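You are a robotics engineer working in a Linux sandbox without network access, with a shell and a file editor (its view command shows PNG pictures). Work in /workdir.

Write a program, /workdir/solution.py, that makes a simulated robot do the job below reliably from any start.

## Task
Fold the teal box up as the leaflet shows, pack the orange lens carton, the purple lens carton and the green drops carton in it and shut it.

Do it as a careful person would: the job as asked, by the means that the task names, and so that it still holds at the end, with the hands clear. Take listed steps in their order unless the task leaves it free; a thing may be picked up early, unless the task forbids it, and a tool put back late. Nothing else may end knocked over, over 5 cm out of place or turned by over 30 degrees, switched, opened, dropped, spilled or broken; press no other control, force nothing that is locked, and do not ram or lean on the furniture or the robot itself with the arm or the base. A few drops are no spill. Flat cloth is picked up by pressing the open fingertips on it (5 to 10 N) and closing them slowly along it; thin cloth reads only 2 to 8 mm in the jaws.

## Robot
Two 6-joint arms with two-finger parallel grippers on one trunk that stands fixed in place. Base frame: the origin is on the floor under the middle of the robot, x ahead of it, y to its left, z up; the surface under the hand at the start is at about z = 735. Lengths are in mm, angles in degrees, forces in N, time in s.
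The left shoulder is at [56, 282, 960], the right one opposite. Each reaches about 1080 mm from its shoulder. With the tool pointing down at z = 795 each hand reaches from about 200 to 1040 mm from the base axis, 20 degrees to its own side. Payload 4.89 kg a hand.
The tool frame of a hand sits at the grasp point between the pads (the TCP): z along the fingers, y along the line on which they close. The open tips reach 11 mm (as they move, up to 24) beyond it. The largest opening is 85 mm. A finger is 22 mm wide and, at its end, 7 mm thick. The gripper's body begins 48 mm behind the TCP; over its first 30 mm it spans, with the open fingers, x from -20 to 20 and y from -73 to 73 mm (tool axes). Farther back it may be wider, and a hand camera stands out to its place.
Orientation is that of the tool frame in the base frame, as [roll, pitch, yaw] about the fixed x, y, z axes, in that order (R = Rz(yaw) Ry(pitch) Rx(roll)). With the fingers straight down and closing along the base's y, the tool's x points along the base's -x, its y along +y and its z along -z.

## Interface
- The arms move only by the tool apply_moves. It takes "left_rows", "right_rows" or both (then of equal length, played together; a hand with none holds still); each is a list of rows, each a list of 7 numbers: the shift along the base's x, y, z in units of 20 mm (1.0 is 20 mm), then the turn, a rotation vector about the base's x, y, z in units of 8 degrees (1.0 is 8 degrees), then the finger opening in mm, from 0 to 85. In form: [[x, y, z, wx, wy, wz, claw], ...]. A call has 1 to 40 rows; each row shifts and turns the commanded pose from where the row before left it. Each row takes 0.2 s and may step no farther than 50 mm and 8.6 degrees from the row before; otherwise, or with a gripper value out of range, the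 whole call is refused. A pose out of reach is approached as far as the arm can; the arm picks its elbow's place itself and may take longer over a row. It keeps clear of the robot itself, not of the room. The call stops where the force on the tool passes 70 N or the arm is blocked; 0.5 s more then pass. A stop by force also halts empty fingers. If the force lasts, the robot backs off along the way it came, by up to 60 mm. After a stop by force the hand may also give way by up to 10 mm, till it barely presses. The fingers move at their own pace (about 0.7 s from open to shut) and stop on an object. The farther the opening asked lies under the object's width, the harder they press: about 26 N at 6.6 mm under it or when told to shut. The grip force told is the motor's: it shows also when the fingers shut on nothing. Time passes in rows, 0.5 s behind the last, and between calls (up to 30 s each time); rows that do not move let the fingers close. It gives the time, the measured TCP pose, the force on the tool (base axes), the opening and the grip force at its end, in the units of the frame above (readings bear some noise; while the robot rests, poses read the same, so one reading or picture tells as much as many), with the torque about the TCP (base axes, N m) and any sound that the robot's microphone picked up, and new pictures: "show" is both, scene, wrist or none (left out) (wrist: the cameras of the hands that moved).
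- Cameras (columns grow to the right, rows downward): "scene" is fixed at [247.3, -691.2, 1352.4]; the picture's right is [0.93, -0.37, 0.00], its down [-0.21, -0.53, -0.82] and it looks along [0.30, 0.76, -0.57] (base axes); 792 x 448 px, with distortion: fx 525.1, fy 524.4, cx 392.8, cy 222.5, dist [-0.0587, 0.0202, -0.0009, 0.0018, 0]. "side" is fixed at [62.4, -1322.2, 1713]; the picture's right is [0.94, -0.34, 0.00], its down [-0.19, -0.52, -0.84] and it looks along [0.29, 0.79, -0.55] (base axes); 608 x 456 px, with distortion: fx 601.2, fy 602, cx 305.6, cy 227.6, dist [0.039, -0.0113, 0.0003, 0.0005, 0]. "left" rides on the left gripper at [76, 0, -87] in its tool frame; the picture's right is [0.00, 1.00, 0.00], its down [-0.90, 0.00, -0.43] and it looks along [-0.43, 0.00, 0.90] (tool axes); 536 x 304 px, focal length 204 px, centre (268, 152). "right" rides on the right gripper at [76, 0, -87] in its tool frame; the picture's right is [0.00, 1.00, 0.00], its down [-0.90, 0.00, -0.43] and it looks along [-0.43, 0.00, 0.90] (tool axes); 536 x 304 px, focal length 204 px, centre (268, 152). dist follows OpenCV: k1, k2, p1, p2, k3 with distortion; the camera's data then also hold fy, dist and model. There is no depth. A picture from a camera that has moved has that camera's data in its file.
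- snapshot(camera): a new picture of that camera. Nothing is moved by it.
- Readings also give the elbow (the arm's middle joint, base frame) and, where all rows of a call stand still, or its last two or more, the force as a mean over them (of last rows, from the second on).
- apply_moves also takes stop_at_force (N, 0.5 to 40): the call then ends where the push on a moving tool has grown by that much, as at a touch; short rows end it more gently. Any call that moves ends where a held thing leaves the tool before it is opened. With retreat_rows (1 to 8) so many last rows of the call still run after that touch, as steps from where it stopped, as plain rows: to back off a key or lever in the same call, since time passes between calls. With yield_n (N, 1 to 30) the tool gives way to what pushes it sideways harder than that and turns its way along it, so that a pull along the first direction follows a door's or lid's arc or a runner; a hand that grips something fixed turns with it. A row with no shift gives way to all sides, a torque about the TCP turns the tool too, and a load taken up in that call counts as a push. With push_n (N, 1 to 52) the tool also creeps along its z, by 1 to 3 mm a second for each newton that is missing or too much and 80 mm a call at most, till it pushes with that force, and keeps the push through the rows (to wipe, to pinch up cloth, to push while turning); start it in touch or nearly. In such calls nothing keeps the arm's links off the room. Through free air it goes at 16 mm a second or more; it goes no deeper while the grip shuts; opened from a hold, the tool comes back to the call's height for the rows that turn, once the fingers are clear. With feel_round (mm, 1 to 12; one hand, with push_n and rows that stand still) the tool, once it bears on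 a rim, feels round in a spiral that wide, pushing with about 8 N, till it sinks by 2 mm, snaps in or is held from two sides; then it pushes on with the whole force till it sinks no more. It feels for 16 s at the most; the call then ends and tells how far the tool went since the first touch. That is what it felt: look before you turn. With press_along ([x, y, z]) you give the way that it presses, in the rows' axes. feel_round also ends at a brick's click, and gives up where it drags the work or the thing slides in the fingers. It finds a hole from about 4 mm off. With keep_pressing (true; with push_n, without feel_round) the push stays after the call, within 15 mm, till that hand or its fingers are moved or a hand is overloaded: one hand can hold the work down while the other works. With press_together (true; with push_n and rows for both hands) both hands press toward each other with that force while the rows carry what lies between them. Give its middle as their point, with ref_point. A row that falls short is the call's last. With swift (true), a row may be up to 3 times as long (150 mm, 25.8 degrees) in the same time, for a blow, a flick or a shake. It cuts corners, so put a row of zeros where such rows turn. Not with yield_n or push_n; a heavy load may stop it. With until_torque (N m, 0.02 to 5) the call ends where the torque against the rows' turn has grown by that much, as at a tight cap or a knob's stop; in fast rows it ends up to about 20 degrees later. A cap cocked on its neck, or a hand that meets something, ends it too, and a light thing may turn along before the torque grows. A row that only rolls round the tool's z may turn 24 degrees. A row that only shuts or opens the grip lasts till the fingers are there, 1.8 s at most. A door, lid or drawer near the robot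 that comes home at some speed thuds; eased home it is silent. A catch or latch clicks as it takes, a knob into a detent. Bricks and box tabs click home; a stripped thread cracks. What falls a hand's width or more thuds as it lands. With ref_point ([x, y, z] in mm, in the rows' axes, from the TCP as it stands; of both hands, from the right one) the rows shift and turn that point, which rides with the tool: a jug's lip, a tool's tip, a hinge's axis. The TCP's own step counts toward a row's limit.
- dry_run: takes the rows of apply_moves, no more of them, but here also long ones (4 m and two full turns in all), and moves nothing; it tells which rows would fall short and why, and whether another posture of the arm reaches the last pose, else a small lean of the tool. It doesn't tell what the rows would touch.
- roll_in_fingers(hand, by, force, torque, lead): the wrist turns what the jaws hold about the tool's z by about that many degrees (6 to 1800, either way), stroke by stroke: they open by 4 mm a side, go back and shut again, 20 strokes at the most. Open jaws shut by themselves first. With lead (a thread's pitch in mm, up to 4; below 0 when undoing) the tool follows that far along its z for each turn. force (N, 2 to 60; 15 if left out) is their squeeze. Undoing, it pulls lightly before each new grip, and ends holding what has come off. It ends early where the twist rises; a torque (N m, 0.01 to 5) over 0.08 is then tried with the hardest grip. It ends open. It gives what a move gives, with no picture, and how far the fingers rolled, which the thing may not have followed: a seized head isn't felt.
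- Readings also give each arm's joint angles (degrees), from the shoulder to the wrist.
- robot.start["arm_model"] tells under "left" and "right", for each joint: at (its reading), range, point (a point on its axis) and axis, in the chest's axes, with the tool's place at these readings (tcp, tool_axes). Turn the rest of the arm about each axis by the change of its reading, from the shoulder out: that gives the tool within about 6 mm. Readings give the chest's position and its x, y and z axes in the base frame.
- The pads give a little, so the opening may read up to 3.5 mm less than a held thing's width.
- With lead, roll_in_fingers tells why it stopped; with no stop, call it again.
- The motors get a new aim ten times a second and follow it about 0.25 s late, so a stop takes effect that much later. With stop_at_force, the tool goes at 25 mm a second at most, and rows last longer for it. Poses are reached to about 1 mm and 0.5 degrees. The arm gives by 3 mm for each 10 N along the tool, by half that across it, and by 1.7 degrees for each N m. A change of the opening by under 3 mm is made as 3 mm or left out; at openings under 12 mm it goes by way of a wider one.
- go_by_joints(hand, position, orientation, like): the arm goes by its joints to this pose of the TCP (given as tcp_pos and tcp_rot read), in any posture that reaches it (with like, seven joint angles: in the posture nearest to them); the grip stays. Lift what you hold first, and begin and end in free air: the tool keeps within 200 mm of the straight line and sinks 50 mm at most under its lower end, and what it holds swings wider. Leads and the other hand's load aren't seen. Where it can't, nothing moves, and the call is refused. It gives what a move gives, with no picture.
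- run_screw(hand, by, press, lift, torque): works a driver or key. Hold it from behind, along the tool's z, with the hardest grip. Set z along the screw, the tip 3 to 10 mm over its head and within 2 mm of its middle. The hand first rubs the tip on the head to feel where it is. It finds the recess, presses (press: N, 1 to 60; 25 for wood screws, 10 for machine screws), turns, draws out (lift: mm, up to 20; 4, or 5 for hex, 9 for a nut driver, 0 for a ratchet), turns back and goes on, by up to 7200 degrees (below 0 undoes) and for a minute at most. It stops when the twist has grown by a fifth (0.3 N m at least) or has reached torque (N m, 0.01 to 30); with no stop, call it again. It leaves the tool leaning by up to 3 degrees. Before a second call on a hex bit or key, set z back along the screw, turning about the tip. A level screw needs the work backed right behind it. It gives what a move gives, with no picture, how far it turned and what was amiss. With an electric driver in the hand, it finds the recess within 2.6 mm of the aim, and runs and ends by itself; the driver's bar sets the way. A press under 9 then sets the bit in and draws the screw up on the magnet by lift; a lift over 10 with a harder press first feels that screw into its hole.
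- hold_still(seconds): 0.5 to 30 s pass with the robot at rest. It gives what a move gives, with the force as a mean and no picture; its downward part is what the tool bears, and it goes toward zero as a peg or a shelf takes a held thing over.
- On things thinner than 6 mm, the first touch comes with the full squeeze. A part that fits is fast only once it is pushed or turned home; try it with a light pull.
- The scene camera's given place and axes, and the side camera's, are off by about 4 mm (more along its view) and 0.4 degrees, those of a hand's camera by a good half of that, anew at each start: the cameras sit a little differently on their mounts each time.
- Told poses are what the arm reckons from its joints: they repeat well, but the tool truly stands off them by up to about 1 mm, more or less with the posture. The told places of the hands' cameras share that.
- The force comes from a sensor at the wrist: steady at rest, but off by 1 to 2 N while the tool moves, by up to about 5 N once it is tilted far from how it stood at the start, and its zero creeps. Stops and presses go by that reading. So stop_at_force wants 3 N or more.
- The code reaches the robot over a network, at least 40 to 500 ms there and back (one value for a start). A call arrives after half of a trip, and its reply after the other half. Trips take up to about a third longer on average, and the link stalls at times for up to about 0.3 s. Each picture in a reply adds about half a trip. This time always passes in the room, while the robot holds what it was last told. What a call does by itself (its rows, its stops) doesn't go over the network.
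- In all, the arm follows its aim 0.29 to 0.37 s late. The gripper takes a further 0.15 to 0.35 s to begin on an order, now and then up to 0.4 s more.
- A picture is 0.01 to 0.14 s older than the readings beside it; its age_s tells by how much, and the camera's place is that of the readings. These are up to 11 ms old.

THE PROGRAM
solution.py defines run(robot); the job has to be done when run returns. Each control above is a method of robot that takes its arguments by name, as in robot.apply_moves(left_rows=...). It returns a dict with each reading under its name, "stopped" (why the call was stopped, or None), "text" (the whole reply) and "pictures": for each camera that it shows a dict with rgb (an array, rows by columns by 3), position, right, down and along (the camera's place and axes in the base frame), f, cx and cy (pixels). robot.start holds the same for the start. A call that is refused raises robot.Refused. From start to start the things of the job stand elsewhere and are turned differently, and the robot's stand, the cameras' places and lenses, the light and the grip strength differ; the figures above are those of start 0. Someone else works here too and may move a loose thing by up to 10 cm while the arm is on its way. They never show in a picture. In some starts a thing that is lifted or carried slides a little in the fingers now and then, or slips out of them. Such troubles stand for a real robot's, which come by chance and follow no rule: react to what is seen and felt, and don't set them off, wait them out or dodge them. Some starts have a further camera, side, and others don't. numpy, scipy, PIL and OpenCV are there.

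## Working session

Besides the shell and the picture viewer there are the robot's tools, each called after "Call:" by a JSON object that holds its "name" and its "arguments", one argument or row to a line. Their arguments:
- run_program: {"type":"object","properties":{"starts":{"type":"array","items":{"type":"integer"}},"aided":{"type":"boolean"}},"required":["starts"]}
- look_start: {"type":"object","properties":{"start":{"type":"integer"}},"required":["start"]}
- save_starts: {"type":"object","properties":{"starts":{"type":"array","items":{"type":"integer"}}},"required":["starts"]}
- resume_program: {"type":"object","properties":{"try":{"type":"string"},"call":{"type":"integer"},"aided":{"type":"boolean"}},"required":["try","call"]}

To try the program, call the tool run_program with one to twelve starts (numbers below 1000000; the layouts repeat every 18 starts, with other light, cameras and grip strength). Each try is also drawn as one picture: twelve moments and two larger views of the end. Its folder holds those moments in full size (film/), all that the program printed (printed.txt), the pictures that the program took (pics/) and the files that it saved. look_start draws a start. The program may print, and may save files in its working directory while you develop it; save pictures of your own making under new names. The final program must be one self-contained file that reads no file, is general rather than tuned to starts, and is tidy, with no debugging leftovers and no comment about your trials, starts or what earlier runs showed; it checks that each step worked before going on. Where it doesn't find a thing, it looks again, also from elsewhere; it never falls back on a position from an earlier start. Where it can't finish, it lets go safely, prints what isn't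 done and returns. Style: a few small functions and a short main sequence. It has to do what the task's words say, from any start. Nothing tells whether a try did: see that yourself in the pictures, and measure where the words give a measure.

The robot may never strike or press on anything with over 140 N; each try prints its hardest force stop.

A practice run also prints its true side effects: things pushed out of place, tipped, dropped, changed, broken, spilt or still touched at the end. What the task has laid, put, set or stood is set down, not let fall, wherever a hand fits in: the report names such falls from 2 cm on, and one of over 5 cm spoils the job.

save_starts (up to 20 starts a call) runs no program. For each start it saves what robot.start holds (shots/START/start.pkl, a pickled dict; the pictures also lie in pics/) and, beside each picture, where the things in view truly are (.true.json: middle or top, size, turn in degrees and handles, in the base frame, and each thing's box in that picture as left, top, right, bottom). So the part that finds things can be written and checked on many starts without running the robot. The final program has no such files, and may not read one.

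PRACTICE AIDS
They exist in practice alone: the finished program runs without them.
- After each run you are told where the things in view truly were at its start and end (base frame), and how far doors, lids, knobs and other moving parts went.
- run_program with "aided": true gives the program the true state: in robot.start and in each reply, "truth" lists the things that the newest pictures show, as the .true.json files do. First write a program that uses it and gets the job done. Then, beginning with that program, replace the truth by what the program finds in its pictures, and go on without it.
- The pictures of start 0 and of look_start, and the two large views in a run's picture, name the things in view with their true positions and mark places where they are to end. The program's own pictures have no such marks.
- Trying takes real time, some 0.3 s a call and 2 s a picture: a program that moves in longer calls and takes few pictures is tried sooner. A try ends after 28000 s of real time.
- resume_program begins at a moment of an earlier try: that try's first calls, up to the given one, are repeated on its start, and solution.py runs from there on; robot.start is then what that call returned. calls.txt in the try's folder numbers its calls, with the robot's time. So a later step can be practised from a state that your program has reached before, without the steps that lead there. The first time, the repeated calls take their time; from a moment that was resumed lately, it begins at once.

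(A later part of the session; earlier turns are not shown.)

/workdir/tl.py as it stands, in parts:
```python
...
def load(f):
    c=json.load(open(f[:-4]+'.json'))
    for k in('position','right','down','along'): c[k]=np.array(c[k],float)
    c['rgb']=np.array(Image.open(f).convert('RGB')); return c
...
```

```bash
cd /workdir; cat dev.py; cat dev2.py
```

```text
import numpy as np, os, sys
from scipy.spatial.transform import Rotation as Rot
np.set_printoptions(suppress=True,precision=1,linewidth=200)
H=('left','right')
LOG=open('log.txt','w')
def log(*a): print(*a,file=LOG,flush=True)
def unit(v): v=np.array(v,float); return v/np.linalg.norm(v)
def frame(z,x):
    z=unit(z);x=np.array(x,float);x=unit(x-z*(x@z))
    return np.c_[x,np.cross(z,x),z]
def rot(ax,deg): return Rot.from_rotvec(unit(ax)*np.radians(deg)).as_matrix()
def reach(g): return 24.0-57.15*(1-np.cos(np.arcsin((g/2-5.6)/57.15)))
def cs(a): a=np.radians(a); return np.cos(a),np.sin(a)
class Arms:
    def __init__(s, robot):
        s.robot=robot; s.r=robot.start; s.p={};s.R={};s.g={};s.n=0
        for h in H: s.sync(h); s.g[h]=float(np.clip(round(s.r[h+'_opening']),0,85))
        s.O=np.zeros(3);s.B=np.eye(3);s.T={}
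    def meas(s,h): return np.array(s.r[h+'_tcp_pos'],float),Rot.from_euler('xyz',s.r[h+'_tcp_rot'],degrees=True).as_matrix()
    def sync(s,h): s.p[h],s.R[h]=s.meas(h)
    def setbox(s,c,yaw): s.O=np.array([c[0],c[1],735.]);s.B=rot([0,0,1],yaw)
    def pose(s,pt,R,g=0,off=(0,0,0)):
        "pt, R in box frame; off is relative to the tip centre, in tool axes"
        R=s.B@R; return (s.O+s.B@np.array(pt,float)-R@(np.array(off,float)+[0,0,reach(g)]),R,g)
    def tip(s,h):
        p,R=s.meas(h); return s.B.T@(p+R[:,2]*reach(s.r[h+'_opening'])-s.O)
    def F(s,h): return s.B.T@np.array(s.r[h+'_wrist_force'])
    def rows(s,h,poses,step,turn):
        p,R=s.p[h],s.R[h];out=[];s.ends=[]
        for q,Q,g in poses:
            d=q-p;w=Rot.from_matrix(Q@R.T).as_rotvec(degrees=True)
            n=int(max(1,np.ceil(np.linalg.norm(d)/step-1e-6),np.ceil(np.linalg.norm(w)/turn-1e-6)))
            out+=[[float(x) for x in list(d/n/20)+list(w/n/8)+[g]]]*n; p,R=q,Q; s.ends.append(len(out))
        return out
    def go(s,left=None,right=None,step=40,turn=8,tag='',**kw):
        P={h:(v if isinstance(v,list) else [v]) for h,v in zip(H,(left,right)) if v is not None}
        rows={h:s.rows(h,v,step,turn) for h,v in P.items()}
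        n=max(len(v) for v in rows.values())
        for h in rows: rows[h]+=[[0]*6+[rows[h][-1][6]]]*(n-len(rows[h]))
        for i in range(0,n,40):
            s.r=s.robot.apply_moves(**{h+'_rows':v[i:i+40] for h,v in rows.items()},**kw); s.n+=1
            if s.r['stopped']: break
        for h in P:
            s.p[h],s.R[h],s.g[h]=P[h][-1]
            if s.r['stopped']: s.sync(h)
        extra=[l for l in s.r['text'].split('\n') if not l.startswith(('left_','right_','chest','t:','left joints','right joints','stops so far')) and 'picture' not in l]
        log(s.n,tag,' | '.join(f"{h[0]} {s.tip(h)} F{s.F(h)} g{s.r[h+'_opening']:.1f} e{np.linalg.norm(s.meas(h)[0]-s.p[h]):.1f}" for h in H),('STOP '+s.r['stopped'][:170]) if s.r['stopped'] else '',*[e for e in extra if e!=s.r['stopped']])
        if s.r['stopped'] and 'held thing left' in s.r['stopped'] and len(P)==1:
            import re
            h=list(P)[0]; k=i+int(re.search(r'row (\d+)',s.r['stopped']).group(1))
            rest=[q for q,e in zip(P[h],s.ends) if e>k] or P[h][-1:]
            return s.go(**{h:rest},step=step,turn=turn,tag=tag+' again',**kw)
        return s.r
    def rel(s,h,d,g=None): return (s.p[h]+s.B@np.array(d,float),s.R[h],s.g[h] if g is None else g)
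    def look(s,cam='scene',tag=''):
        r=s.robot.snapshot(camera=cam); s.n+=1; s.last=r
        T={t['name'].replace('teal box ',''):t for t in r.get('truth',[])}; s.T.update(T)
        ab=lambda n:''.join(w[0] for w in n.split()).upper() if n!='lid' else 'LID'
        b=T.get('teal box')
        log(s.n,'LOOK',tag,(b['centre'],b['yaw'],b['tilt']) if b else None,' '.join(f"{ab(n)}={t['now']:.0f}" for n,t in sorted(T.items()) if 'now' in t))
        return T
    def ang(s,*names):
        T={t['name'].replace('teal box ',''):t for t in s.r.get('truth',[])}
        ab=lambda n:''.join(w[0] for w in n.split()).upper() if n!='lid' else 'LID'
        b=T.get('teal box')
        log('    ',(b['centre'],b['yaw'],b['tilt']) if b else None,' '.join(f"{ab(n)}={t['now']:.0f}" for n,t in sorted(T.items()) if 'now' in t and abs(t['now'])>.7))
from dev import *
Z=np.array([0,0,1.]);U=np.array([1.,0,0]);V=np.array([0,1.,0])
PIV={'right side':(76.5,0),'left side':(-76.5,0),'back wall':(0,81),'front wall':(0,-82)}
def locate(A,cam='scene'):
    T=A.look(cam); b=T['teal box']
    P=[(0,0)];Q=[b['centre'][:2]]
    for n,p in PIV.items():
        if n in T: P.append(p);Q.append(T[n]['pivot'][:2])
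    P=np.array(P,float);Q=np.array(Q,float);pm,qm=P.mean(0),Q.mean(0)
    a=np.arctan2(np.cross(np.c_[P-pm,P[:,0]*0],np.c_[Q-qm,P[:,0]*0])[:,2].sum(),((P-pm)*(Q-qm)).sum()) if len(P)>2 else np.radians(b['yaw'])
    c=qm-rot(Z,np.degrees(a))[:2,:2]@pm
    A.setbox(c,np.degrees(a)); log('box',c,round(np.degrees(a),2))
def lean(d,deg,cam):
    c,s=cs(deg); return frame(-s*unit(d)-c*Z,cam)
def go(A,h,p,**kw): return A.go(**{h:p},**kw)
def hold(A,h,pt,R,n=30,via=90):
    pt=np.array([pt[0],pt[1],0.])
    go(A,h,[A.pose(pt+via*Z,R),A.pose(pt+10*Z,R)])
    go(A,h,[A.rel(h,[0,0,-3])]*5,push_n=n,keep_pressing=True,press_along=[0,0,-1],tag='hold')
def up(A,h,z=100):
    go(A,h,A.rel(h,[0,0,max(z-A.tip(h)[2],15)]))
def release(A,h,z=30):
    go(A,h,A.rel(h,[0,0,z+10])); A.sync(h)
def wait(A,t):
    while t>0: A.r=A.robot.hold_still(seconds=min(t,30));A.n+=1;t-=30
def lift(A,h,hinge,out,L,R,N=15,top=55,show='none',da=1.5,breaks=()):
    "friction lift with narrow side; returns contact->pose function"
    out=np.array(out,float);hinge=np.array([hinge[0],hinge[1],0.])
    off=(-11*np.sign(R[:,0]@out),0,0)
    P=lambda r,z:A.pose(hinge+r*out+z*Z,R,0,off)
    go(A,h,[P(L+8,max(80,A.tip(h)[2])),P(L+8,5)])
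    go(A,h,P(L+8,-5),stop_at_force=3,step=1)
    z=A.tip(h)[2]; f0=A.F(h)@out
    r=L-3
    go(A,h,P(r,z),step=4)
    for i in range(3):
        f=A.F(h)@out-f0
        if f>N-1.5: break
        r-=min(3,(N-f)/2.8); go(A,h,P(r,z),step=4)
    an=list(np.arange(da,21,da));an+=list(np.arange(an[-1]+4,top+1,4))
    lo=0
    for hi in list(breaks)+[top+1]:
        go(A,h,[P(r*cs(a)[0],z+r*cs(a)[1]) for a in an if lo<a<=hi],tag=f'lift N{N} da{da} to {hi}',show=show);lo=hi
        if show!='none':A.ang()
    return P
def arc(P,a0,a1,r,da=10,t=1.3):
    n=max(1,int(np.ceil(abs(a1-a0)/da)))
    return [P(r*cs(a)[0]+t*cs(a)[1],1.3+r*cs(a)[1]-t*cs(a)[0]) for a in np.linspace(a0,a1,n+1)]
def padlift(A,h,hinge,out,L,cam,N=15,top=55,g=60,al=5,da=2,breaks=(),show='none'):
    "friction lift with the inner pad face of the outer finger"
    out=np.array(out,float);hinge=np.array([hinge[0],hinge[1],0.])
    R=lean(out,al,cam); sg=np.sign(R[:,1]@out)
    P=lambda r,z,g=g:A.pose(hinge+r*out+z*Z,R,g,(0,sg*g/2,0))
    go(A,h,[P(L+8,max(80,A.tip(h)[2])),P(L+8,5)])
    go(A,h,P(L+8,-5),stop_at_force=3,step=1,tag='touch')
    p,Q=A.meas(h); z=(p+Q@[0,sg*g/2,reach(g)])[2]-735; f0=A.F(h)@out
    r=L-3
    go(A,h,P(r,z),step=4,tag='z %.1f'%z)
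    for i in range(3):
        f=A.F(h)@out-f0
        if f>N-1.5: break
        r-=min(3,(N-f)/2.5); go(A,h,P(r,z),step=4)
    an=list(np.arange(da,21,da));an+=list(np.arange(an[-1]+4,top+1,4))
    lo=0
    for hi in list(breaks)+[top+1]:
        go(A,h,[P(r*cs(a)[0],z+r*cs(a)[1]) for a in an if lo<a<=hi],tag=f'lift N{N} r{r:.1f} to {hi}',show=show);lo=hi
        if show!='none':A.ang()
    return P
```

```bash
cd /workdir; cat dev3.py; ls runs; nproc; free -g
```

```text
from dev2 import *
def tipz(A,h,off):
    p,Q=A.meas(h); return (p+Q@(np.array(off,float)+[0,0,reach(A.g[h])]))[2]-735
def edge_lift(A,h,hinge,out,L,cam,N=9,top=56,g=50,al=5,da=3.5,shrink=0):
    "friction lift with the inner pad face of the outer finger; returns pose maker"
    out=np.array(out,float);hinge=np.array([hinge[0],hinge[1],0.])
    R=lean(out,al,cam); sg=np.sign(R[:,1]@out)
    def P(r,z,g=g,Q=R,x=0,d=0*U): return A.pose(hinge+d+r*out+z*Z,Q,g,(x,sg*g/2,0))
    for k in range(3):
        go(A,h,[P(L+8,max(90,A.tip(h)[2])),P(L+8,5)])
        go(A,h,P(L+8,-5),stop_at_force=3,step=1)
        z=tipz(A,h,(0,sg*g/2,0)); f0=A.F(h)
        r=L-3
        go(A,h,P(r,z-.3),step=4)
        for i in range(4):
            f=(A.F(h)-f0)@out
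            if f>N-2: break
            r-=min(3,(N-f)/2.3); go(A,h,P(r,z-.3),step=4)
        d=da*50/L
        an=list(np.arange(d,min(top,21),d));an+=list(np.linspace(an[-1],top,int((top-an[-1])/1.7/d)+2)[1:])
        rr=lambda a:r-shrink*min(1,a/15)+(0 if L>60 else 3*np.clip((a-35)/30,0,1))
        go(A,h,[P(rr(a)*cs(a)[0],z+rr(a)*cs(a)[1]) for a in an],tag=f'lift z{z:.1f} r{r:.1f} f{f:.1f}')
        if np.linalg.norm((A.F(h)-f0))>2.5: break
        log('RETRY')
    return P,R
def side(A,s,t=0,top=133):
    hold(A,'left',(-30*s,0),lean(V,40,-U),40)
    P,R=edge_lift(A,'right',(76.5*s,-15),s*U,52.5,-V,top=84,N=10,shrink=1.5)
    Q=rot(U,20)@lean(s*U,0,-V)
    c=lambda r,z:P(r,z,50,R,11,-11*V)
    q=lambda r,z:P(r,z,14,Q,-11,11*V)
    go(A,'right',[c(-1,44),c(-6,41)],step=4,tag='past')
    go(A,'right',[q(-6,41)]*4+arc(q,105,top,40,da=5),step=8,tag='over')
    wait(A,t);A.look()
    go(A,'right',arc(q,top,110,42)+[q(15,50),q(15,110)],step=20)
    go(A,'right',A.pose([0,-130,130],lean(V,0,-V),50))
    release(A,'left',80)
    A.look()
def ear(A,h,s,e,phi=150,t=5,sig=84):
    "s: side sign, e: -1 front, +1 back"
    R=lean(V,0,e*V); g=70; sg=np.sign(R[:,1]@(s*U))
    hu=76.5+33/np.tan(np.radians(sig)); z=30
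    def P(a,r=36,z=z,clear=0):
        c,sn=cs(a); d=np.array([-s*sn,e*c,0]); n=np.array([s*c,e*sn,0])
        sup=11*abs(sn)+(9.5*c if c>0 else 0)+1.3+clear
        return A.pose(np.array([s*hu,e*79.3,z])+r*d+sup*n,R,g,(0,-sg*g/2,0))
    go(A,h,[P(0,clear=14,z=100),P(0,clear=14)],tag='ear')
    go(A,h,[P(a) for a in range(0,131,10)],step=10,tag='swing',show='scene');A.ang()
    w=2.6+46*np.tan(np.radians(180-phi))
    Q=lambda g,z=z:A.pose([s*(hu+1.3-w/2),e*(79.3-35),z],R,g)
    go(A,h,[Q(g)],step=8)
    go(A,h,[Q(w)]*5,tag=f'pinch {w:.1f}',show='scene');A.ang()
    wait(A,t)
    go(A,h,[Q(w+12)]*3+[Q(w+12,100)],show='scene');A.ang()
def ear(A,h,s,e,phi=148,t=5,r=44,z=24):
    "s: side sign, e: -1 front, +1 back"
    def P(a,g,z=z,du=0):
        c,sn=cs(a); d=np.array([-s*sn,e*c,0])
        return A.pose(np.array([s*(76.5+du),e*79.3,z])+r*d,frame(-Z,s*d),g)
    go(A,h,[P(0,36,110,4),P(0,36,z,4)],tag='ear')
    go(A,h,[P(0,0,z,2)]*2+[P(0,0)]*3,tag='grip')
    go(A,h,[P(a,0) for a in np.linspace(0,phi,22)],tag='swing')
    wait(A,t)
    go(A,h,[P(a,0) for a in np.linspace(phi,90,9)])
    go(A,h,[P(90,20)]*3+[P(90,20,110)])
def front(A,h,dbg='scene'):
    P,R=edge_lift(A,h,(0,-82),-V,110.3,-U,N=9,top=70,shrink=2.5)
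    def T(pv,pz,lam,g):
        R=lean(-V,lam,-U); return A.pose([0,pv,pz],R,g,(0,np.sign(R[:,1]@V)*g/2,0))
    go(A,h,[P(70,95),P(110,80),P(130,80)],step=20)
    go(A,h,[T(-215,80,20,49),T(-215,22,20,49)])
    go(A,h,[T(-82-110*cs(a)[0]-10,max(22,110*cs(a)[1]-17),20,49) for a in range(20,91,7)],step=12,tag='raise',show=dbg);A.ang()
    def roll(psi):
        c,s=cs(psi); return T(-82+6.5*psi/90+38*s-10*c,54.8+38*c+2*s,20,49)
    for lo,hi in((10,50),(60,90)):
        go(A,h,[roll(p) for p in range(lo,hi+1,10)],step=5,tag='roll',show=dbg);A.ang()
    def down(phi):
        c,s=cs(phi); pv=-75.5+38*c+1.3*s; lam=max(0,20*(1-phi/60))
        return T(pv,54.8-38*s+1.3*c,lam,(pv+83.8)/cs(lam)[0])
    for lo,hi in((5,30),(35,60),(65,85)):
        go(A,h,[down(p) for p in range(lo,hi+1,5)],step=3,tag='down',show=dbg);A.ang()
    go(A,h,[A.pose([0,-78.7,15],lean(V,0,-U),0)]*6,tag='pinch',show=dbg);A.ang()
def overfold(A,h,hinge,out,L,away,top,t=6,r=None):
    "lift a flat flap and press it over; the hand leans toward `away` for the second half"
    out=np.array(out,float); cam=V if abs(out[0])>.5 else -U
    if abs(out[0])>.5: cam=away
    P,R=edge_lift(A,h,hinge,out,L,cam,top=84,N=10,shrink=1.5)
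    r=r or L-11
    if abs(out[0])>.5: Q=rot(np.cross(Z,away),20)@lean(out,0,cam); x,d=-11,-11*away
    else: Q=lean(out,15,cam); x,d=0,0*U
    c=lambda r,z:P(r,z,50,R)
    q=lambda r,z:P(r,z,14,Q,x,d)
    go(A,h,[c(-1,r+3),c(-6,r+.5)],step=4,tag='past')
    go(A,h,[q(-6,r+.5)]*4+arc(q,105,top,r,da=5),step=8,tag='over')
    wait(A,t);A.look()
    go(A,h,arc(q,top,110,r+2)+[q(12,r+10),q(12,110)],step=20)
def raise_lid(A,h,s=1):
    def W(b,g,back=0):
        Q=rot(U,b); R=Q@lean(V,50,-V)
        return A.pose(np.array([72.3*s,81,1.3])+Q@np.array([0,140,20.])-R[:,2]*back,R,g)
    go(A,h,[W(0,36,110),W(0,36)])
    go(A,h,[W(0,0)]*5,tag='grip')
    go(A,h,[W(b,0) for b in np.linspace(3,88,20)],tag='raise')
    wait(A,5)
    go(A,h,[W(b,0) for b in np.linspace(88,40,7)],tag='back')
    go(A,h,[W(40,30)]*3+[W(40,30,90)])
def shut(A,hf,hb,dbg='scene'):
    RF=lean(-V,50,-U)
    go(A,hf,[A.pose([0,-77,110],RF,0),A.pose([0,-77,64],RF,0)])
    go(A,hf,[A.rel(hf,[0,0,-2])]*8,push_n=25,keep_pressing=True,press_along=[0,0,-1],tag='hold')
    def C(b,c,lam,r=130,g=0):
        psi=b+c; d=np.array([0,*cs(psi)]); n=np.array([0,cs(psi)[1],-cs(psi)[0]])
        R=lean(V,lam,-U); sg=-np.sign(R[:,1]@V)
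        return A.pose(np.array([0,81,1.3])+53.5*np.array([0,*cs(b)])+r*d+(1.3+2*abs(R[:,1]@n))*n,R,g,(0,sg*(g/2+2),0))
    go(A,hb,[A.pose([0,320,240],lean(V,30,-U),0),A.pose([0,320,65],lean(V,60,-U),0),C(22,0,60)])
    go(A,hb,[C(b,0,60) for b in range(24,91,6)],step=20,tag='up')
    go(A,hb,[C(90,62*t,60-33*t,130-50*t) for t in np.linspace(0,1,16)],step=20,tag='over',show=dbg);A.ang()
    go(A,hb,[C(90,62,27,80,g) for g in np.linspace(13,85,12)]+[C(90,62,27,80,85)]*2,tag='open',show=dbg);A.ang()
    go(A,hf,[A.pose([0,-85,62],RF,0),A.pose([0,-125,75],RF,0),A.pose([0,-125,100],RF,0)],step=15,show=dbg);A.ang();A.sync(hf)
    L=lambda a:C(90,90-a,27,74/cs(a)[0],85)
    go(A,hb,[L(a) for a in (26,24,22,21)],show=dbg);A.ang()
    def Pf(a,th,r=30,clear=0):
        d=np.array([0,-cs(th-a)[0],-cs(th-a)[1]]); n=np.array([0,d[2],-d[1]])
        return A.pose(np.array([0,81-153.5*cs(a)[0],54.8+153.5*cs(a)[1]])+r*d+(1.3+clear+4*abs(RF[:,1]@n))*n,RF,0)
    go(A,hf,[Pf(21,59,30,10)]+[Pf(21,t) for t in np.linspace(55,85,7)],step=10,show=dbg);A.ang();A.look('side')
    go(A,hf,[Pf(21,t) for t in np.linspace(90,120,7)],step=10,show=dbg);A.ang();A.look('side')
    an=np.linspace(20,11,7)
    A.go(**{hb:[L(a) for a in an],hf:[Pf(a,99+a,30-(21-a)) for a in an]},show=dbg,tag='in');A.ang();A.look('side')
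    go(A,hf,A.rel(hf,[0,-40,15]),step=8,show=dbg);A.ang();A.look('side')
    go(A,hb,[L(a) for a in np.linspace(10,-1,8)],show=dbg,tag='home');A.ang();A.look('side')
002_start2
003_start2
004_start2
005_start2
006_start2
007_start2
008_start2
009_start2
010_start2
011_start2
012_start2
013_start2
014_start2
015_start2
016_start2
017_start2
018_start2
019_start2
020_start2
021_start2
022_start2
023_start2
024_start2
025_start2
026_start2
027_start2
028_start2
029_start2
030_start2
031_start2
032_start2
033_start0
033_start1
033_start11
033_start12
033_start17
033_start3
033_start4
033_start5
033_start7
2
               total        used        free      shared  buff/cache   available
Mem:               3           0           3           0           0           3
Swap:              0           0           0
```

```bash
cd /workdir; for r in 015 026 027 028 029 032 033_start0; do d=$(ls -d runs/${r}* | head -1); echo "=== $d"; cat $d/solution.py; done; cat last.sh; cat mont.py; cat tl.py; cat /tmp/t1.py
```

```text
=== runs/015_start2
import sys; sys.path.insert(0,'/workdir')
from dev2 import *
def run(robot):
    A=Arms(robot); A.setbox([0,0],0)
    T={t['name']:t for t in robot.start['truth']}
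    # move the cartons aside
    for n,to in (('green drops carton',(470,-430)),('purple lens carton',(380,-430))):
        t=T[n]; c=np.array(t['centre'][:2]+[0.]); d=rot(Z,t['yaw'])@U
        if d[1]>0: d=-d
        R=frame(-Z,d); R2=frame(-Z,-V); w=t['size'][1]
        A.go(right=[A.pose(c+90*Z,R,70),A.pose(c+6*Z,R,70)])
        A.go(right=[A.pose(c+3*Z,R,w-4)]*5,tag='grip')
        e=np.array(list(to)+[0.])
        A.go(right=[A.pose(c+60*Z,R,w-4),A.pose(e+60*Z,R2,w-4),A.pose(e+15*Z,R2,w-4),A.pose(e+3.5*Z,R2,w-4)])
        A.go(right=[A.rel('right',[0,0,0],65)]*4+[A.rel('right',[0,0,100],65)])
    locate(A)
    RB=lean(V,25,V); RF=lean(-V,25,-V)
    RB=lean(V,25,-U); RF=lean(-V,25,-U)
    a,b=np.array([0,-40,0.]),np.array([0,200,0.])
    A.go(left=[A.pose(b+100*Z,RB),A.pose(b+15*Z,RB)],right=[A.pose(a+100*Z,RF),A.pose(a+15*Z,RF)])
    A.go(left=[A.rel('left',[0,0,-3])]*5,right=[A.rel('right',[0,0,-3])]*5,push_n=6,press_along=[0,0,-1],tag='press')
    A.sync('left');A.sync('right')
    zl,zr=A.tip('left')[2],A.tip('right')[2]
    A.setbox([470,40],0)
    A.go(left=A.pose(b+zl*Z,RB),right=A.pose(a+zr*Z,RF),push_n=6,press_along=[0,0,-1],step=10,tag='drag')
    A.go(left=A.rel('left',[0,0,100]),right=A.rel('right',[0,0,100]))
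    locate(A)
=== runs/026_start2
import sys; sys.path.insert(0,'/workdir')
from dev3 import *
def run(robot):
    A=Arms(robot); A.setbox([469,70],0.7)
    A.go(right=A.pose([100,-200,150],lean(V,0,-V)))
    side(A,1,8,144)
    side(A,-1,8,147)
    locate(A)
    hold(A,'left',(0,110),lean(V,40,-U),20)
    ear(A,'right',1,-1,146,5)
    ear(A,'right',-1,-1,150,5)
    release(A,'left',40)
    hold(A,'left',(0,50),lean(V,45,-U),35,via=40)
    front(A,'right')
    A.look('right')
    A.go(right=[A.rel('right',[0,0,0],30)]*3+[A.rel('right',[0,0,80],30)])
    A.look()
    A.look('side')
=== runs/027_start2
import sys; sys.path.insert(0,'/workdir')
from dev3 import *
def run(robot):
    A=Arms(robot); A.setbox([473,71],1.2)
    R=lean(V,0,-U); h='right'
    T=lambda g,z:A.pose([0,-83.3+g/2,z],R,g)
    go(A,h,[T(28,z) for z in (20,15,10,5)],step=3,show='scene');A.ang()
    go(A,h,[T(28,7)],step=3,show='scene');A.ang()
    for g in (22,17,13):
        go(A,h,[T(g,7.5)]*3,show='scene');A.ang()
    go(A,h,[A.pose([0,-78.7,8],R,0)]*6,tag='pinch',show='both');A.ang()
    log(A.r['text'])
    A.go(right=[A.rel('right',[0,0,0],24)]*3+[A.rel('right',[0,0,80],24)])
    A.look()
    A.look('side')
=== runs/028_start2
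import sys; sys.path.insert(0,'/workdir')
from dev3 import *
def run(robot):
    A=Arms(robot); A.setbox([473,71],1.2)
    h='right'
    R=lean(V,0,V)
    release(A,'left',100)
    A.go(left=A.pose([0,260,150],lean(V,20,-U)))
    R=frame(-Z-0.1*V,V)
    go(A,h,[A.pose([0,-80,110],R,85)])
    go(A,h,[A.pose([40,-70,62],R,85)],show='both')
    go(A,h,[A.pose([0,-78.7,75],R,0)]*3+[A.pose([0,-78.7,62],R,0)])
    for n in (5,12,25):
        go(A,h,[A.rel(h,[0,0,0])]*12,push_n=n,press_along=[0,0,-1],show='scene');A.ang()
    release(A,h,30)
    go(A,h,[A.pose([40,-70,72],R,85)]*3,show='both');A.ang()
=== runs/029_start2
import sys; sys.path.insert(0,'/workdir')
from dev3 import *
def run(robot):
    A=Arms(robot); A.setbox([473,71],1.1)
    R=lean(-V,30,-U)
    go(A,'right',[A.pose([0,-78.7,110],R,0)]*2+[A.pose([0,-78.7,64],R,0)])
    go(A,'right',[A.rel('right',[0,0,-2])]*8,push_n=25,keep_pressing=True,press_along=[0,0,-1],tag='hold')
    ear(A,'left',1,1,152,5)
    ear(A,'left',-1,1,152,5)
    go(A,'left',A.pose([0,340,130],lean(V,0,V),50))
    release(A,'right',70)
    locate(A)
    RF=lean(-V,40,-U)
    for s,top in ((1,165),(-1,170)):
        hold(A,'right',(-30*s,215),RF,40,via=120)
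        overfold(A,'left',(72.3*s,230),s*U,44.2,V,top)
        go(A,'left',A.pose([0,360,130],lean(V,0,V),50))
        release(A,'right',70)
    hold(A,'right',(0,180),RF,40)
    overfold(A,'left',(0,288),V,44,V,180)
    release(A,'right',120)
    A.look();A.look('side')
=== runs/032_start2
import sys; sys.path.insert(0,'/workdir')
from dev3 import *
def run(robot):
    A=Arms(robot); locate(A)
    overfold(A,'left',(0,288),V,44,V,105)
    release(A,'right',120)
    locate(A)
    hold(A,'right',(-10,-20),lean(-V,20,-V),25,via=110)
    raise_lid(A,'left')
    release(A,'right',80)
    locate(A)
    shut(A,'right','left')
    A.go(left=A.rel('left',[0,30,100]),right=A.pose([0,-300,150],lean(-V,20,-U)))
    A.look();A.look('side')
    wait(A,10)
    A.look();A.look('side')
=== runs/033_start0
import sys; sys.path.insert(0,'/workdir')
from dev3 import *
import pickle
def campose(at,tilt,cam):
    cam=unit(cam); R=lean(-cam,tilt,cam)
    return (np.array(at,float)+[0,0,735]-R@[76,0,-87],R,85)
def run(robot):
    A=Arms(robot); S=[]
    def keep(r,tag):
        for c,p in r['pictures'].items(): S.append((tag,c,p,{k:v for k,v in r.items() if k not in('pictures',)}))
    keep(robot.start,'start')
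    A.go(**{h:(np.r_[A.p[h][:2],1100],A.R[h],85) for h in H})
    keep(A.go(left=campose([380,250,450],10,-U),right=campose([380,-250,450],10,-U),show='wrist'),'near')
    keep(A.go(left=campose([600,250,450],0,-U),right=campose([600,-250,450],0,-U),show='wrist'),'far')
    T={t['name']:t for s in S for t in s[3]['truth']}
    b=T['teal box']; c=np.array(b['centre'][:2]); v=(rot(Z,b['yaw'])@V)[:2]
    A.go(right=campose([380,-450,450],10,-U))
    keep(A.go(left=campose([*(c+60*v),400],13,-U),show='wrist'),'mid')
    pickle.dump(S,open('data.pkl','wb'))
d=$(ls -d runs/*/ | sort | tail -1); echo $d $(tail -1 $d/calls.txt); cat $d/log.txt | tail -${1:-100} | cut -c1-290; ls $d/pics/*.png | xargs -n1 basename | tr '\n' ' '
import sys
from PIL import Image, ImageDraw
def mont(files,out,cols=3,scale=1.0,labels=None,crop=None):
    ims=[Image.open(f).convert('RGB') for f in files]
    if crop: ims=[i.crop(crop) for i in ims]
    ims=[i.resize((int(i.width*scale),int(i.height*scale)),Image.LANCZOS) for i in ims]
    w=max(i.width for i in ims);h=max(i.height for i in ims)
    rows=(len(ims)+cols-1)//cols
    M=Image.new('RGB',(w*cols,h*rows))
    for k,i in enumerate(ims):
        M.paste(i,((k%cols)*w,(k//cols)*h))
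        ImageDraw.Draw(M).text(((k%cols)*w+3,(k//cols)*h+3),labels[k] if labels else files[k][-28:],fill=(255,255,0))
    M.save(out)
if __name__=='__main__':
    mont(sys.argv[4:],sys.argv[1],int(sys.argv[2]),float(sys.argv[3]))
import json,numpy as np,cv2
from PIL import Image
def load(f):
    c=json.load(open(f[:-4]+'.json'))
    for k in('position','right','down','along'): c[k]=np.array(c[k],float)
    c['rgb']=np.array(Image.open(f).convert('RGB')); return c
def proj(c,P):
    d=np.asarray(P,float)-c['position']; z=d@c['along']; x=d@c['right']/z; y=d@c['down']/z
    if 'dist' in c:
        k1,k2,p1,p2,k3=c['dist']; r2=x*x+y*y; s=1+k1*r2+k2*r2**2+k3*r2**3
        x,y=x*s+2*p1*x*y+p2*(r2+2*x*x),y*s+p1*(r2+2*y*y)+2*p2*x*y
    return np.stack([c['f']*x+c['cx'],c.get('fy',c['f'])*y+c['cy']],-1)
def truth(i):
    T={}
    for c in ('scene','side','left','right'):
        try: J=json.load(open(f'/workdir/shots/{i}/pics/000_{c}.true.json'))
        except FileNotFoundError: continue
        for t in (J if isinstance(J,list) else J['things']): T[t['name']]=t
    return T
import pickle,time
exec(open('src/a_model.py').read()+open('src/b_vision.py').read())
np.set_printoptions(suppress=True,precision=1,linewidth=200)
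for s in (0,1,3,4,5,7,11,12,17):
    S=pickle.load(open(f'runs/033_start{s}/data.pkl','rb'))
    T={t['name']:t for x in S for t in x[3]['truth']}
    vs=[View(p,np.zeros(6)) for tag,c,p,r in S if tag in('near','far')]
    t=time.time();pose,q=search_box(vs,{});t=time.time()-t
    tr=np.r_[T['teal box']['centre'][:2],T['teal box']['yaw']]
    mid=View(S[-1][2],np.zeros(6)); f=fit_box([mid],{},pose)
    L=[View(p,np.zeros(6)) for tag,c,p,r in S if c=='left']; g=fit_box(L,{},pose,calibrate=True)
    print(s,pose-tr,round(q,2),round(t,1),'mid',f[0]-tr,round(f[3],2),'cal',g[0]-tr,g[2],round(g[3],2))
    if s==12:
        k=3;im=cv2.resize(S[-1][2]['rgb'],None,fx=k,fy=k,interpolation=cv2.INTER_CUBIC)
        for c in outlines({},f[0]).values(): cv2.polylines(im,[np.rint(16*((mid.project(c+HALF*Z)+.5)*k-.5)).astype(np.int32)],True,(255,0,0),1,cv2.LINE_AA,4)
        cv2.imwrite('v/a.png',im[60:560,380:1280,::-1])
    out=''
    for c in CARTONS:
        tr=np.r_[T[c.name]['centre'][:2],T[c.name]['yaw']]
        r=[x for x in (find_carton(v,c) for v in vs) if x]
        b=min(r,key=lambda x:x[1]); out+=f' {c.name[0]} {wrap(b[0]-tr,180)} {b[1]:.1f} of {[round(float(x[1])) for x in r]}'
    print('   ',out)
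```

View /workdir/start0/pics/000_scene.png

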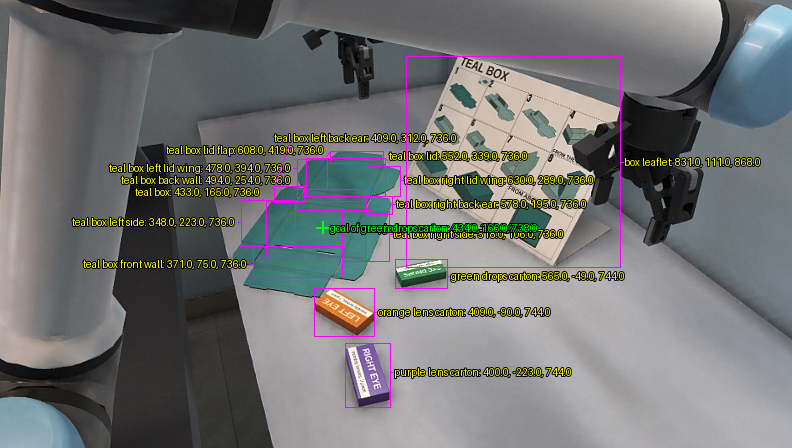

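```bash
cd /workdir; ls -lt v | head -60; ls runs/002_start2/pics runs/003_start2/pics; cat runs/032_start2/log.txt | cut -c1-260
```

```text
total 6936
-rw-r--r-- 1 agent agent  436759 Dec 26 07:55 a.png
-rw-r--r-- 1 agent agent 3211448 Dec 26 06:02 b.png
-rw-r--r-- 1 agent agent 1407759 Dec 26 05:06 c.png
-rw-r--r-- 1 agent agent  192534 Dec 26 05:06 r_015_left.png
-rw-r--r-- 1 agent agent  196688 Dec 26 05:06 r_014_left.png
-rw-r--r-- 1 agent agent  188659 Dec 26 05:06 r_012_left.png
-rw-r--r-- 1 agent agent  189848 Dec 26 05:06 r_011_left.png
-rw-r--r-- 1 agent agent  199214 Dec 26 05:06 r_010_left.png
-rw-r--r-- 1 agent agent  191692 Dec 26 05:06 r_008_left.png
-rw-r--r-- 1 agent agent  193969 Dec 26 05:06 r_007_left.png
-rw-r--r-- 1 agent agent  161247 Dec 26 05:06 r_004_left.png
-rw-r--r-- 1 agent agent  164478 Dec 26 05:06 r_003_left.png
-rw-r--r-- 1 agent agent  163896 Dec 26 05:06 r_002_left.png
-rw-r--r-- 1 agent agent  167307 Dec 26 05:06 r_001_left.png
runs/002_start2/pics:
000_left.json
000_left.png
000_right.json
000_right.png
000_scene.json
000_scene.png
000_side.json
000_side.png
001_left.json
001_left.png
002_left.json
002_left.png
003_left.json
003_left.png
004_left.json
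004_left.png
007_left.json
007_left.png
008_left.json
008_left.png
010_left.json
010_left.png
011_left.json
011_left.png
012_left.json
012_left.png
014_left.json
014_left.png
015_left.json
015_left.png

runs/003_start2/pics:
000_left.json
000_left.png
000_right.json
000_right.png
000_scene.json
000_scene.png
000_side.json
000_side.png
010_right.json
010_right.png
010_scene.json
010_scene.png
011_scene.json
011_scene.png
013_scene.json
013_scene.png
015_scene.json
015_scene.png
017_scene.json
017_scene.png
019_scene.json
019_scene.png
021_scene.json
021_scene.png
023_scene.json
023_scene.png
026_scene.json
026_scene.png
1 LOOK  ([476.0, 74.0, 737.0], 2.0, 0) BW=-0 IW=88 LBE=89 LLW=87 LS=89 LID=0 LF=0 RBE=88 RLW=92 RS=90 WT=91
box [476.4  74.5] 1.8
2  l [  0.1 315.7   7.3] F[0.  0.7 0.5] g50.3 e0.7 | r [ -1.7 179.6   4.7] F[-9.1 -2.  41.3] g0.0 e0.1 
3  l [  0.3 316.    2.6] F[-0.2  1.5  1.7] g50.8 e0.0 | r [ -1.7 179.6   4.7] F[-8.  -1.8 40.7] g0.0 e0.1 STOP stopped in row 7 (left hand): the force on the tool changed by as much as was asked; the commanded pose now lies on the row's line, as far along as t
4  l [  0.3 305.7   2.5] F[0.4 8.2 0.5] g51.7 e1.5 | r [ -1.6 179.6   4.7] F[-8.2 -2.  40.5] g0.0 e0.2 
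5  l [  0.1 305.6   3. ] F[-0.2 10.8  1.1] g52.0 e2.7 | r [ -1.6 179.6   4.7] F[-7.9 -1.9 40.5] g0.0 e0.2 
6 lift z0.3 r39.6 f9.3 l [  0.1 268.9  45.5] F[0.8 4.2 5.7] g51.2 e2.3 | r [ -1.5 179.6   4.7] F[-7.6 -2.  40.6] g0.0 e0.3 
7 past l [ -0.  257.7  36.2] F[1.1 3.8 2.7] g51.2 e0.6 | r [ -1.5 179.6   4.7] F[-7.4 -1.5 40.8] g0.0 e0.3 
8 over l [ -0.1 274.2  35.1] F[ 0.6  3.5 -1.2] g14.5 e0.2 | r [ -1.4 179.6   4.7] F[-7.3 -2.2 40.3] g0.0 e0.4 
10 LOOK  ([477.0, 74.0, 737.0], 2.0, 0) BW=-0 IW=88 LBE=89 LLW=87 LS=89 LID=0 LF=101 RBE=88 RLW=92 RS=90 WT=91
11  l [ -0.  293.3 112. ] F[ 0.1  0.8 -1.1] g13.9 e0.2 | r [ -1.3 179.7   4.7] F[-7.1 -1.6 40.7] g0.0 e0.5 
12  l [  0.7 293.4 111.4] F[-0.2  0.7 -0.6] g13.9 e0.9 | r [ -2.5 179.3 114.8] F[-1.5  2.6  1. ] g0.0 e19.7 
13 LOOK  ([477.0, 74.0, 737.0], 2.0, 0) BW=-0 IW=88 LBE=89 LLW=87 LS=89 LID=0 LF=57 RBE=88 RLW=92 RS=90 WT=91
box [476.6  74.3] 1.61
14  l [ -0.9 293.9 111.7] F[-0.2  0.6 -0.6] g13.9 e0.5 | r [-10.1 -20.2   9.6] F[-0.4  1.3  1.3] g0.0 e0.4 
15 hold l [ -1.4 293.8 111.8] F[ 0.   0.9 -0.7] g13.9 e0.3 | r [-10.  -20.    5.9] F[-5.8 -1.  24.5] g0.0 e1.1 
16  l [ 72.4 221.3  20.9] F[ 0.3 -0.2 -1.3] g36.0 e0.6 | r [ -9.9 -19.9   5.9] F[-6.   0.6 25. ] g0.0 e1.1 
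17 grip l [ 72.4 221.1  20.4] F[ 1.3 -0.1 -1. ] g2.7 e0.9 | r [ -9.8 -20.    5.9] F[-5.7 -0.9 25. ] g0.0 e1.1 
18 raise l [ 72.5  67.4 141. ] F[-3.1  1.9 -1.2] g2.7 e1.6 | r [ -8.9 -19.2   6.2] F[-4.2  1.3 23.6] g0.0 e1.4 
20 back l [ 73.5 176.1 106.7] F[3.4 2.1 0.7] g2.7 e1.4 | r [ -8.7 -19.6   6. ] F[-3.2 -0.1 23.7] g0.0 e1.5 
21  l [ 72.6 191.1 193.9] F[ 0.3  0.5 -1.3] g29.9 e1.4 | r [ -8.6 -19.6   6. ] F[-3.   0.5 24.1] g0.0 e1.6 
22  l [ 72.9 191.  193.7] F[-0.2  0.7 -0.7] g29.9 e1.7 | r [-10.2 -20.2  85.9] F[-0.1  1.6  0.1] g0.0 e11.1 
23 LOOK  ([478.0, 75.0, 736.0], 2.0, 0) FW=90 IW=88 LBE=89 LFE=90 LS=89 LID=0 LF=57 RBE=89 RLW=90 RS=90 WT=91
box [478.2  74.7] 1.66
24  l [ 71.4 190.6 193.7] F[-0.7  0.8  0.1] g29.9 e1.6 | r [  1.3 -76.6  63.5] F[-2.   2.5  1.7] g0.0 e1.5 
25 hold l [ 71.1 190.5 194. ] F[-0.9  0.5 -0.5] g29.9 e1.3 | r [  0.9 -76.7  57.4] F[-5.5  1.9 23.6] g0.0 e5.0 
26  l [  0.2 254.   63.8] F[ 1.3 -0.4 -1. ] g0.0 e1.6 | r [  1.1 -76.6  57.3] F[-5.5  2.2 25.7] g0.0 e5.2 
27 up l [  0.5  84.3 181.9] F[ 0.7 -0.8 -1.7] g0.0 e1.2 | r [  1.2 -76.9  57.3] F[-4.4  1.8 25.9] g0.0 e5.2 
28 over l [ 1.  13.6 92. ] F[1.6 0.7 0.5] g0.0 e1.4 | r [  1.4 -76.7  57.4] F[-3.8  2.6 25.5] g0.0 e5.2 
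     ([479.0, 75.0, 736.0], 2.0, 0) BW=90 FW=90 IW=88 LBE=90 LFE=90 LLW=88 LID=62 LF=57 RBE=90 RLW=90 WT=91
29 open l [ 0.1 51.7 72.9] F[0.4 0.3 0.8] g85.2 e1.2 | r [  1.4 -76.7  57.4] F[-3.9  2.4 25.7] g0.0 e5.2 
     ([479.0, 75.0, 736.0], 2.0, 0) BW=90 FW=90 IW=88 LBE=90 LFE=90 LLW=88 LID=62 LF=57 RBE=90 RLW=90 WT=91
30  l [ 0.5 51.7 72.7] F[0.3 0.3 0.9] g85.2 e1.4 | r [   0.4 -124.8   86.7] F[-2.2  2.8  0.9] g0.0 e13.4 
     ([479.0, 61.0, 736.0], 1.0, 0) BW=89 FW=90 IW=88 LBE=90 LFE=90 LLW=88 LID=59 LF=53 RBE=90 RLW=90 WT=91
31  l [ 0.6 48.1 63. ] F[0.6 0.8 1.2] g85.2 e1.8 | r [   0.5 -124.7   86.7] F[-2.   2.7  1.5] g0.0 e0.1 
     ([479.0, 60.0, 736.0], 1.0, 0) BW=90 FW=90 IW=88 LBE=90 LFE=90 LLW=88 LID=65 LF=53 RBE=90 RLW=90 WT=91
32  l [ 0.9 48.8 68.1] F[-0.8  4.  12.1] g86.0 e3.7 | r [  1.2 -78.4  82.8] F[-0.3 -1.4 -3. ] g0.0 e1.7 
     ([479.0, 60.0, 736.0], 1.0, 0) BW=84 FW=90 IW=88 LBE=89 LFE=90 LLW=88 LID=66 LF=99 RBE=89 RLW=90 WT=91
33 LOOK  ([479.0, 60.0, 736.0], 1.0, 0) BW=84 FW=90 IW=88 LBE=89 LFE=90 LLW=88 LID=66 LF=99 RBE=89 RLW=90 WT=91
34  l [ 0.9 48.8 64.9] F[0.1 2.1 3.2] g86.4 e1.6 | r [  0.9 -62.4  79.5] F[-1.3 -0.2  0.5] g0.0 e0.9 
     ([479.0, 61.0, 736.0], 1.0, 0) BW=85 FW=90 IW=88 LBE=89 LFE=90 LLW=88 LID=69 LF=128 RBE=89 RLW=90 WT=91
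35 LOOK  ([479.0, 61.0, 736.0], 1.0, 0) BW=85 FW=90 IW=88 LBE=89 LFE=90 LLW=88 LID=69 LF=129 RBE=89 RLW=90 WT=91
36 in l [ 1.4 48.  52.9] F[-1.2  0.4  7.8] g85.7 e2.4 | r [ -0.3 -71.4  62.9] F[-1.4  0.3 -1.2] g0.0 e1.0 
     ([479.0, 61.0, 736.0], 1.0, 0) BW=86 FW=90 IW=88 LBE=89 LFE=90 LLW=88 LID=78 LF=128 RBE=89 RLW=90 WT=91
37 LOOK  ([479.0, 61.0, 736.0], 1.0, 0) BW=86 FW=90 IW=88 LBE=89 LFE=90 LLW=88 LID=78 LF=128 RBE=89 RLW=90 WT=91
38  l [ 1.1 47.8 50.1] F[1.2 0.5 1.2] g85.2 e1.5 | r [  -0.2 -111.6   78.7] F[-1.8  3.   1. ] g0.0 e0.8 
     ([479.0, 61.0, 736.0], 2.0, 0) BW=87 FW=90 IW=88 LBE=89 LFE=90 LLW=88 LID=80 LF=94 RBE=89 RLW=90 WT=91
39 LOOK  ([479.0, 61.0, 736.0], 2.0, 0) BW=87 FW=90 IW=88 LBE=89 LFE=90 LLW=88 LID=80 LF=94 RBE=89 RLW=90 WT=91
40 home l [ 1.1 47.6 35. ] F[ 0.7 -0.1  1. ] g85.2 e1.6 | r [  -0.1 -111.5   78.7] F[-1.8  3.   0.8] g0.0 e0.7 
     ([479.0, 63.0, 736.0], 2.0, 0) BW=88 FW=90 IW=88 LBE=90 LFE=90 LLW=88 LID=93 LF=86 RBE=90 RLW=90 WT=91
41 LOOK  ([479.0, 63.0, 736.0], 2.0, 0) BW=88 FW=90 IW=88 LBE=90 LFE=90 LLW=88 LID=93 LF=86 RBE=90 RLW=90 WT=91
42  l [  0.6  78.  134.1] F[ 0.7 -0.  -0.7] g85.2 e2.1 | r [  -0.  -300.1  149.4] F[-0.7  2.1  0.8] g0.0 e0.6 
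43 LOOK  ([479.0, 63.0, 736.0], 2.0, 0) BW=88 IW=88 LBE=90 LLW=88 LS=89 LID=93 LF=86 RBE=90 RLW=90 RS=90 WT=91
44 LOOK  ([479.0, 63.0, 736.0], 2.0, 0) BW=88 IW=88 LBE=90 LLW=88 LS=89 LID=93 LF=86 RBE=90 RLW=90 RS=90 WT=91
46 LOOK  ([479.0, 63.0, 736.0], 2.0, 0) BW=88 IW=88 LBE=90 LLW=88 LS=89 LID=93 LF=86 RBE=90 RLW=90 RS=90 WT=91
47 LOOK  ([479.0, 63.0, 736.0], 2.0, 0) BW=88 IW=88 LBE=90 LLW=88 LS=89 LID=93 LF=86 RBE=90 RLW=90 RS=90 WT=91
```

View /workdir/v/c.png

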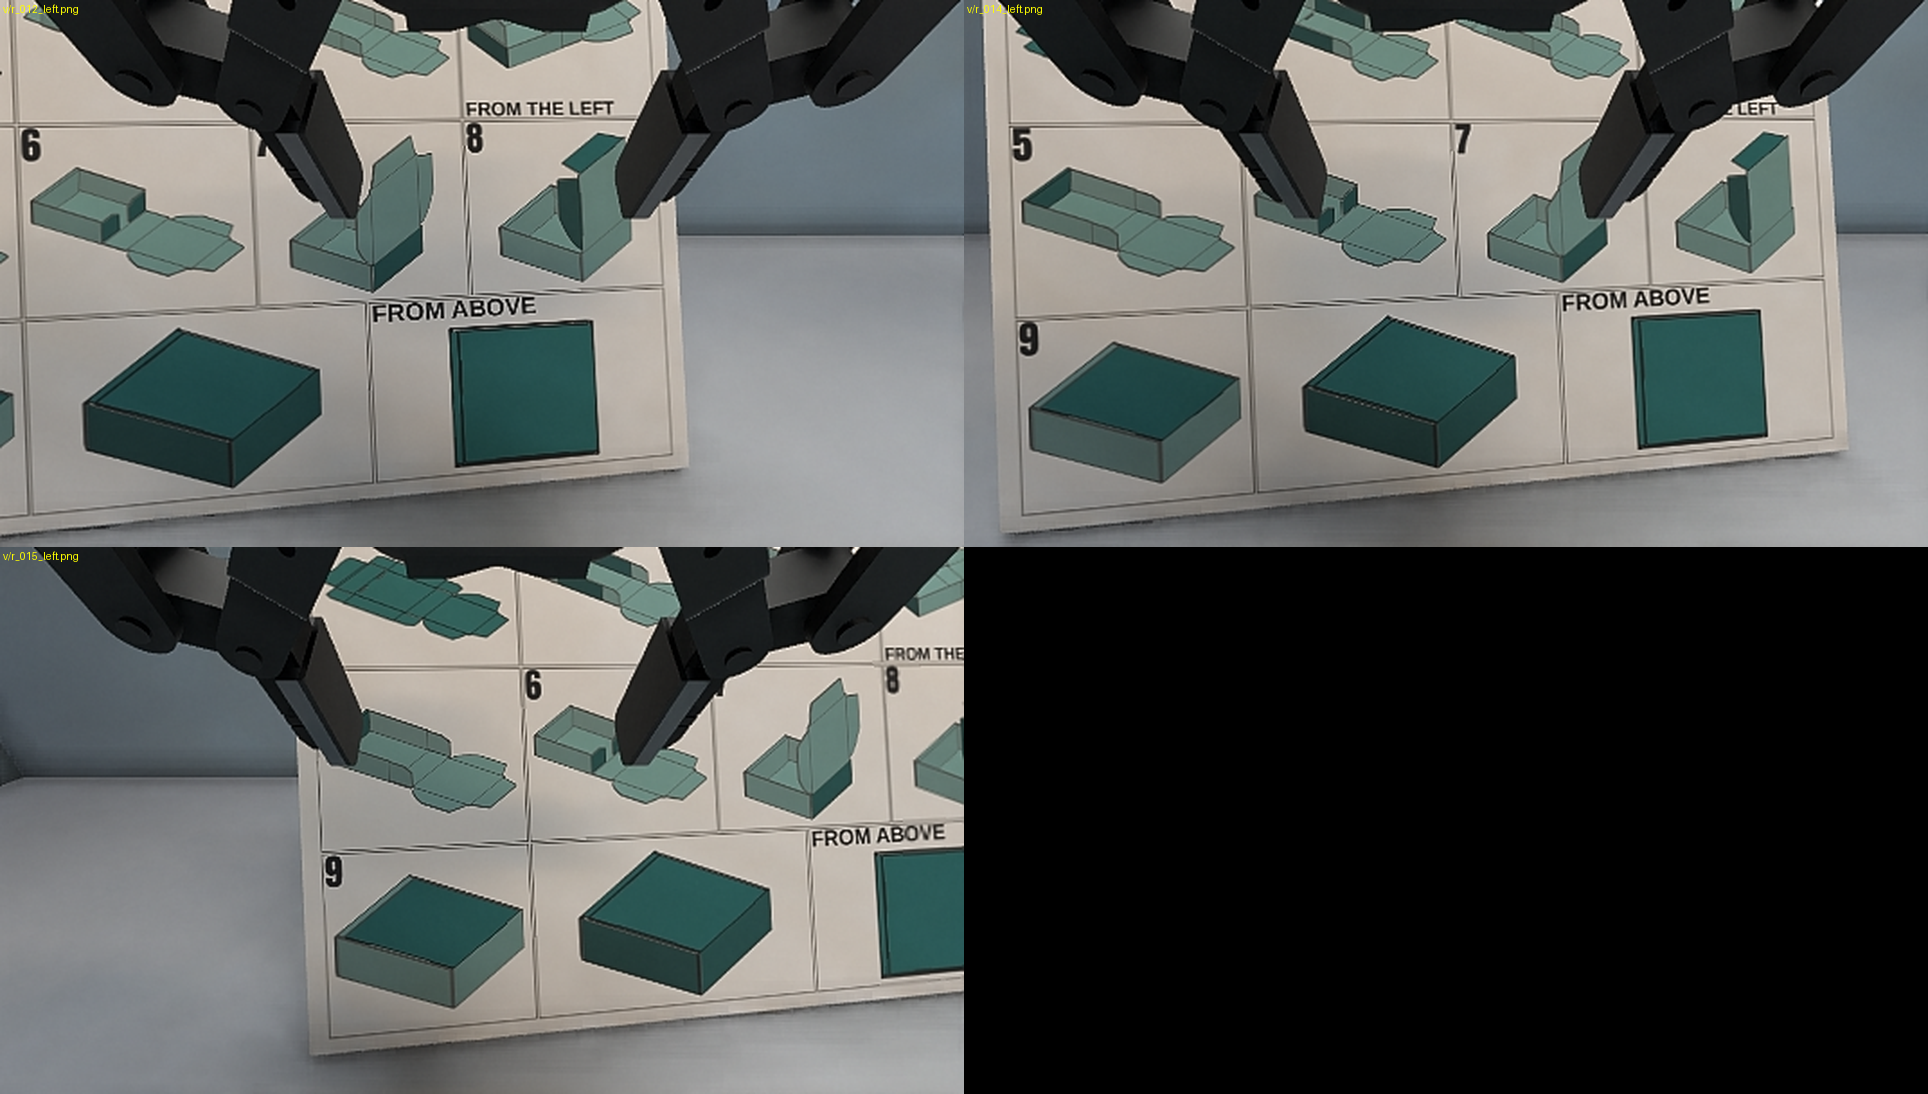

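```bash
cd /workdir; cat runs/015_start2/log.txt | cut -c1-220 | tail -8; cat > /tmp/t2.py <<'E'
import pickle,time
exec(open('src/a_model.py').read()+open('src/b_vision.py').read())
rows=[]
for s in (1,4,17):
    S=pickle.load(open(f'runs/033_start{s}/data.pkl','rb'))
    rows.append(np.hstack([p['rgb'] for tag,c,p,r in S if tag in('near','far')][:4]))
im=np.vstack(rows); cv2.imwrite('v/a.png',cv2.resize(im,None,fx=.8,fy=.8,interpolation=cv2.INTER_AREA)[...,::-1])
E
python3 /tmp/t2.py
```

```text
9 LOOK  ([452.0, 145.0, 736.0], 1.0, 0) BW=-0 FW=-0 LBE=0 LS=-0 LID=0 RBE=0 RFE=-0 RLW=0 RS=-0 WT=-0
box [452.4 144.8] 0.36
10  l [ -0.5 200.3  15.7] F[ 1.1 -0.1  0. ] g0.0 e0.9 | r [  0.2 -39.9  15.9] F[-1.   0.8  0.9] g0.0 e0.9 
11 press l [  0.1 200.2   4.3] F[0.5 0.3 2.7] g0.0 e7.7 | r [  0.4 -39.8   5.7] F[-1.3  1.1  0.9] g0.0 e6.3 
12 drag l [ -0.5 199.7   4.1] F[-0.2  3.3  4.9] g0.0 e0.6 | r [ -0.6 -40.1   4. ] F[-1.6  3.3  6.3] g0.0 e1.9 
13  l [ -0.2 199.2 103. ] F[ 0.1  0.4 -1.1] g0.0 e1.6 | r [ -0.2 -41.3 101.4] F[-1.   1.1 -0.1] g0.0 e4.5 
14 LOOK  ([469.0, 70.0, 737.0], 1.0, 0) BW=-0 FW=0 IW=0 LBE=0 LFE=0 LLW=0 LID=0 RBE=0 RFE=0 RLW=0 WT=0
box [469.  70.] 0.7
```

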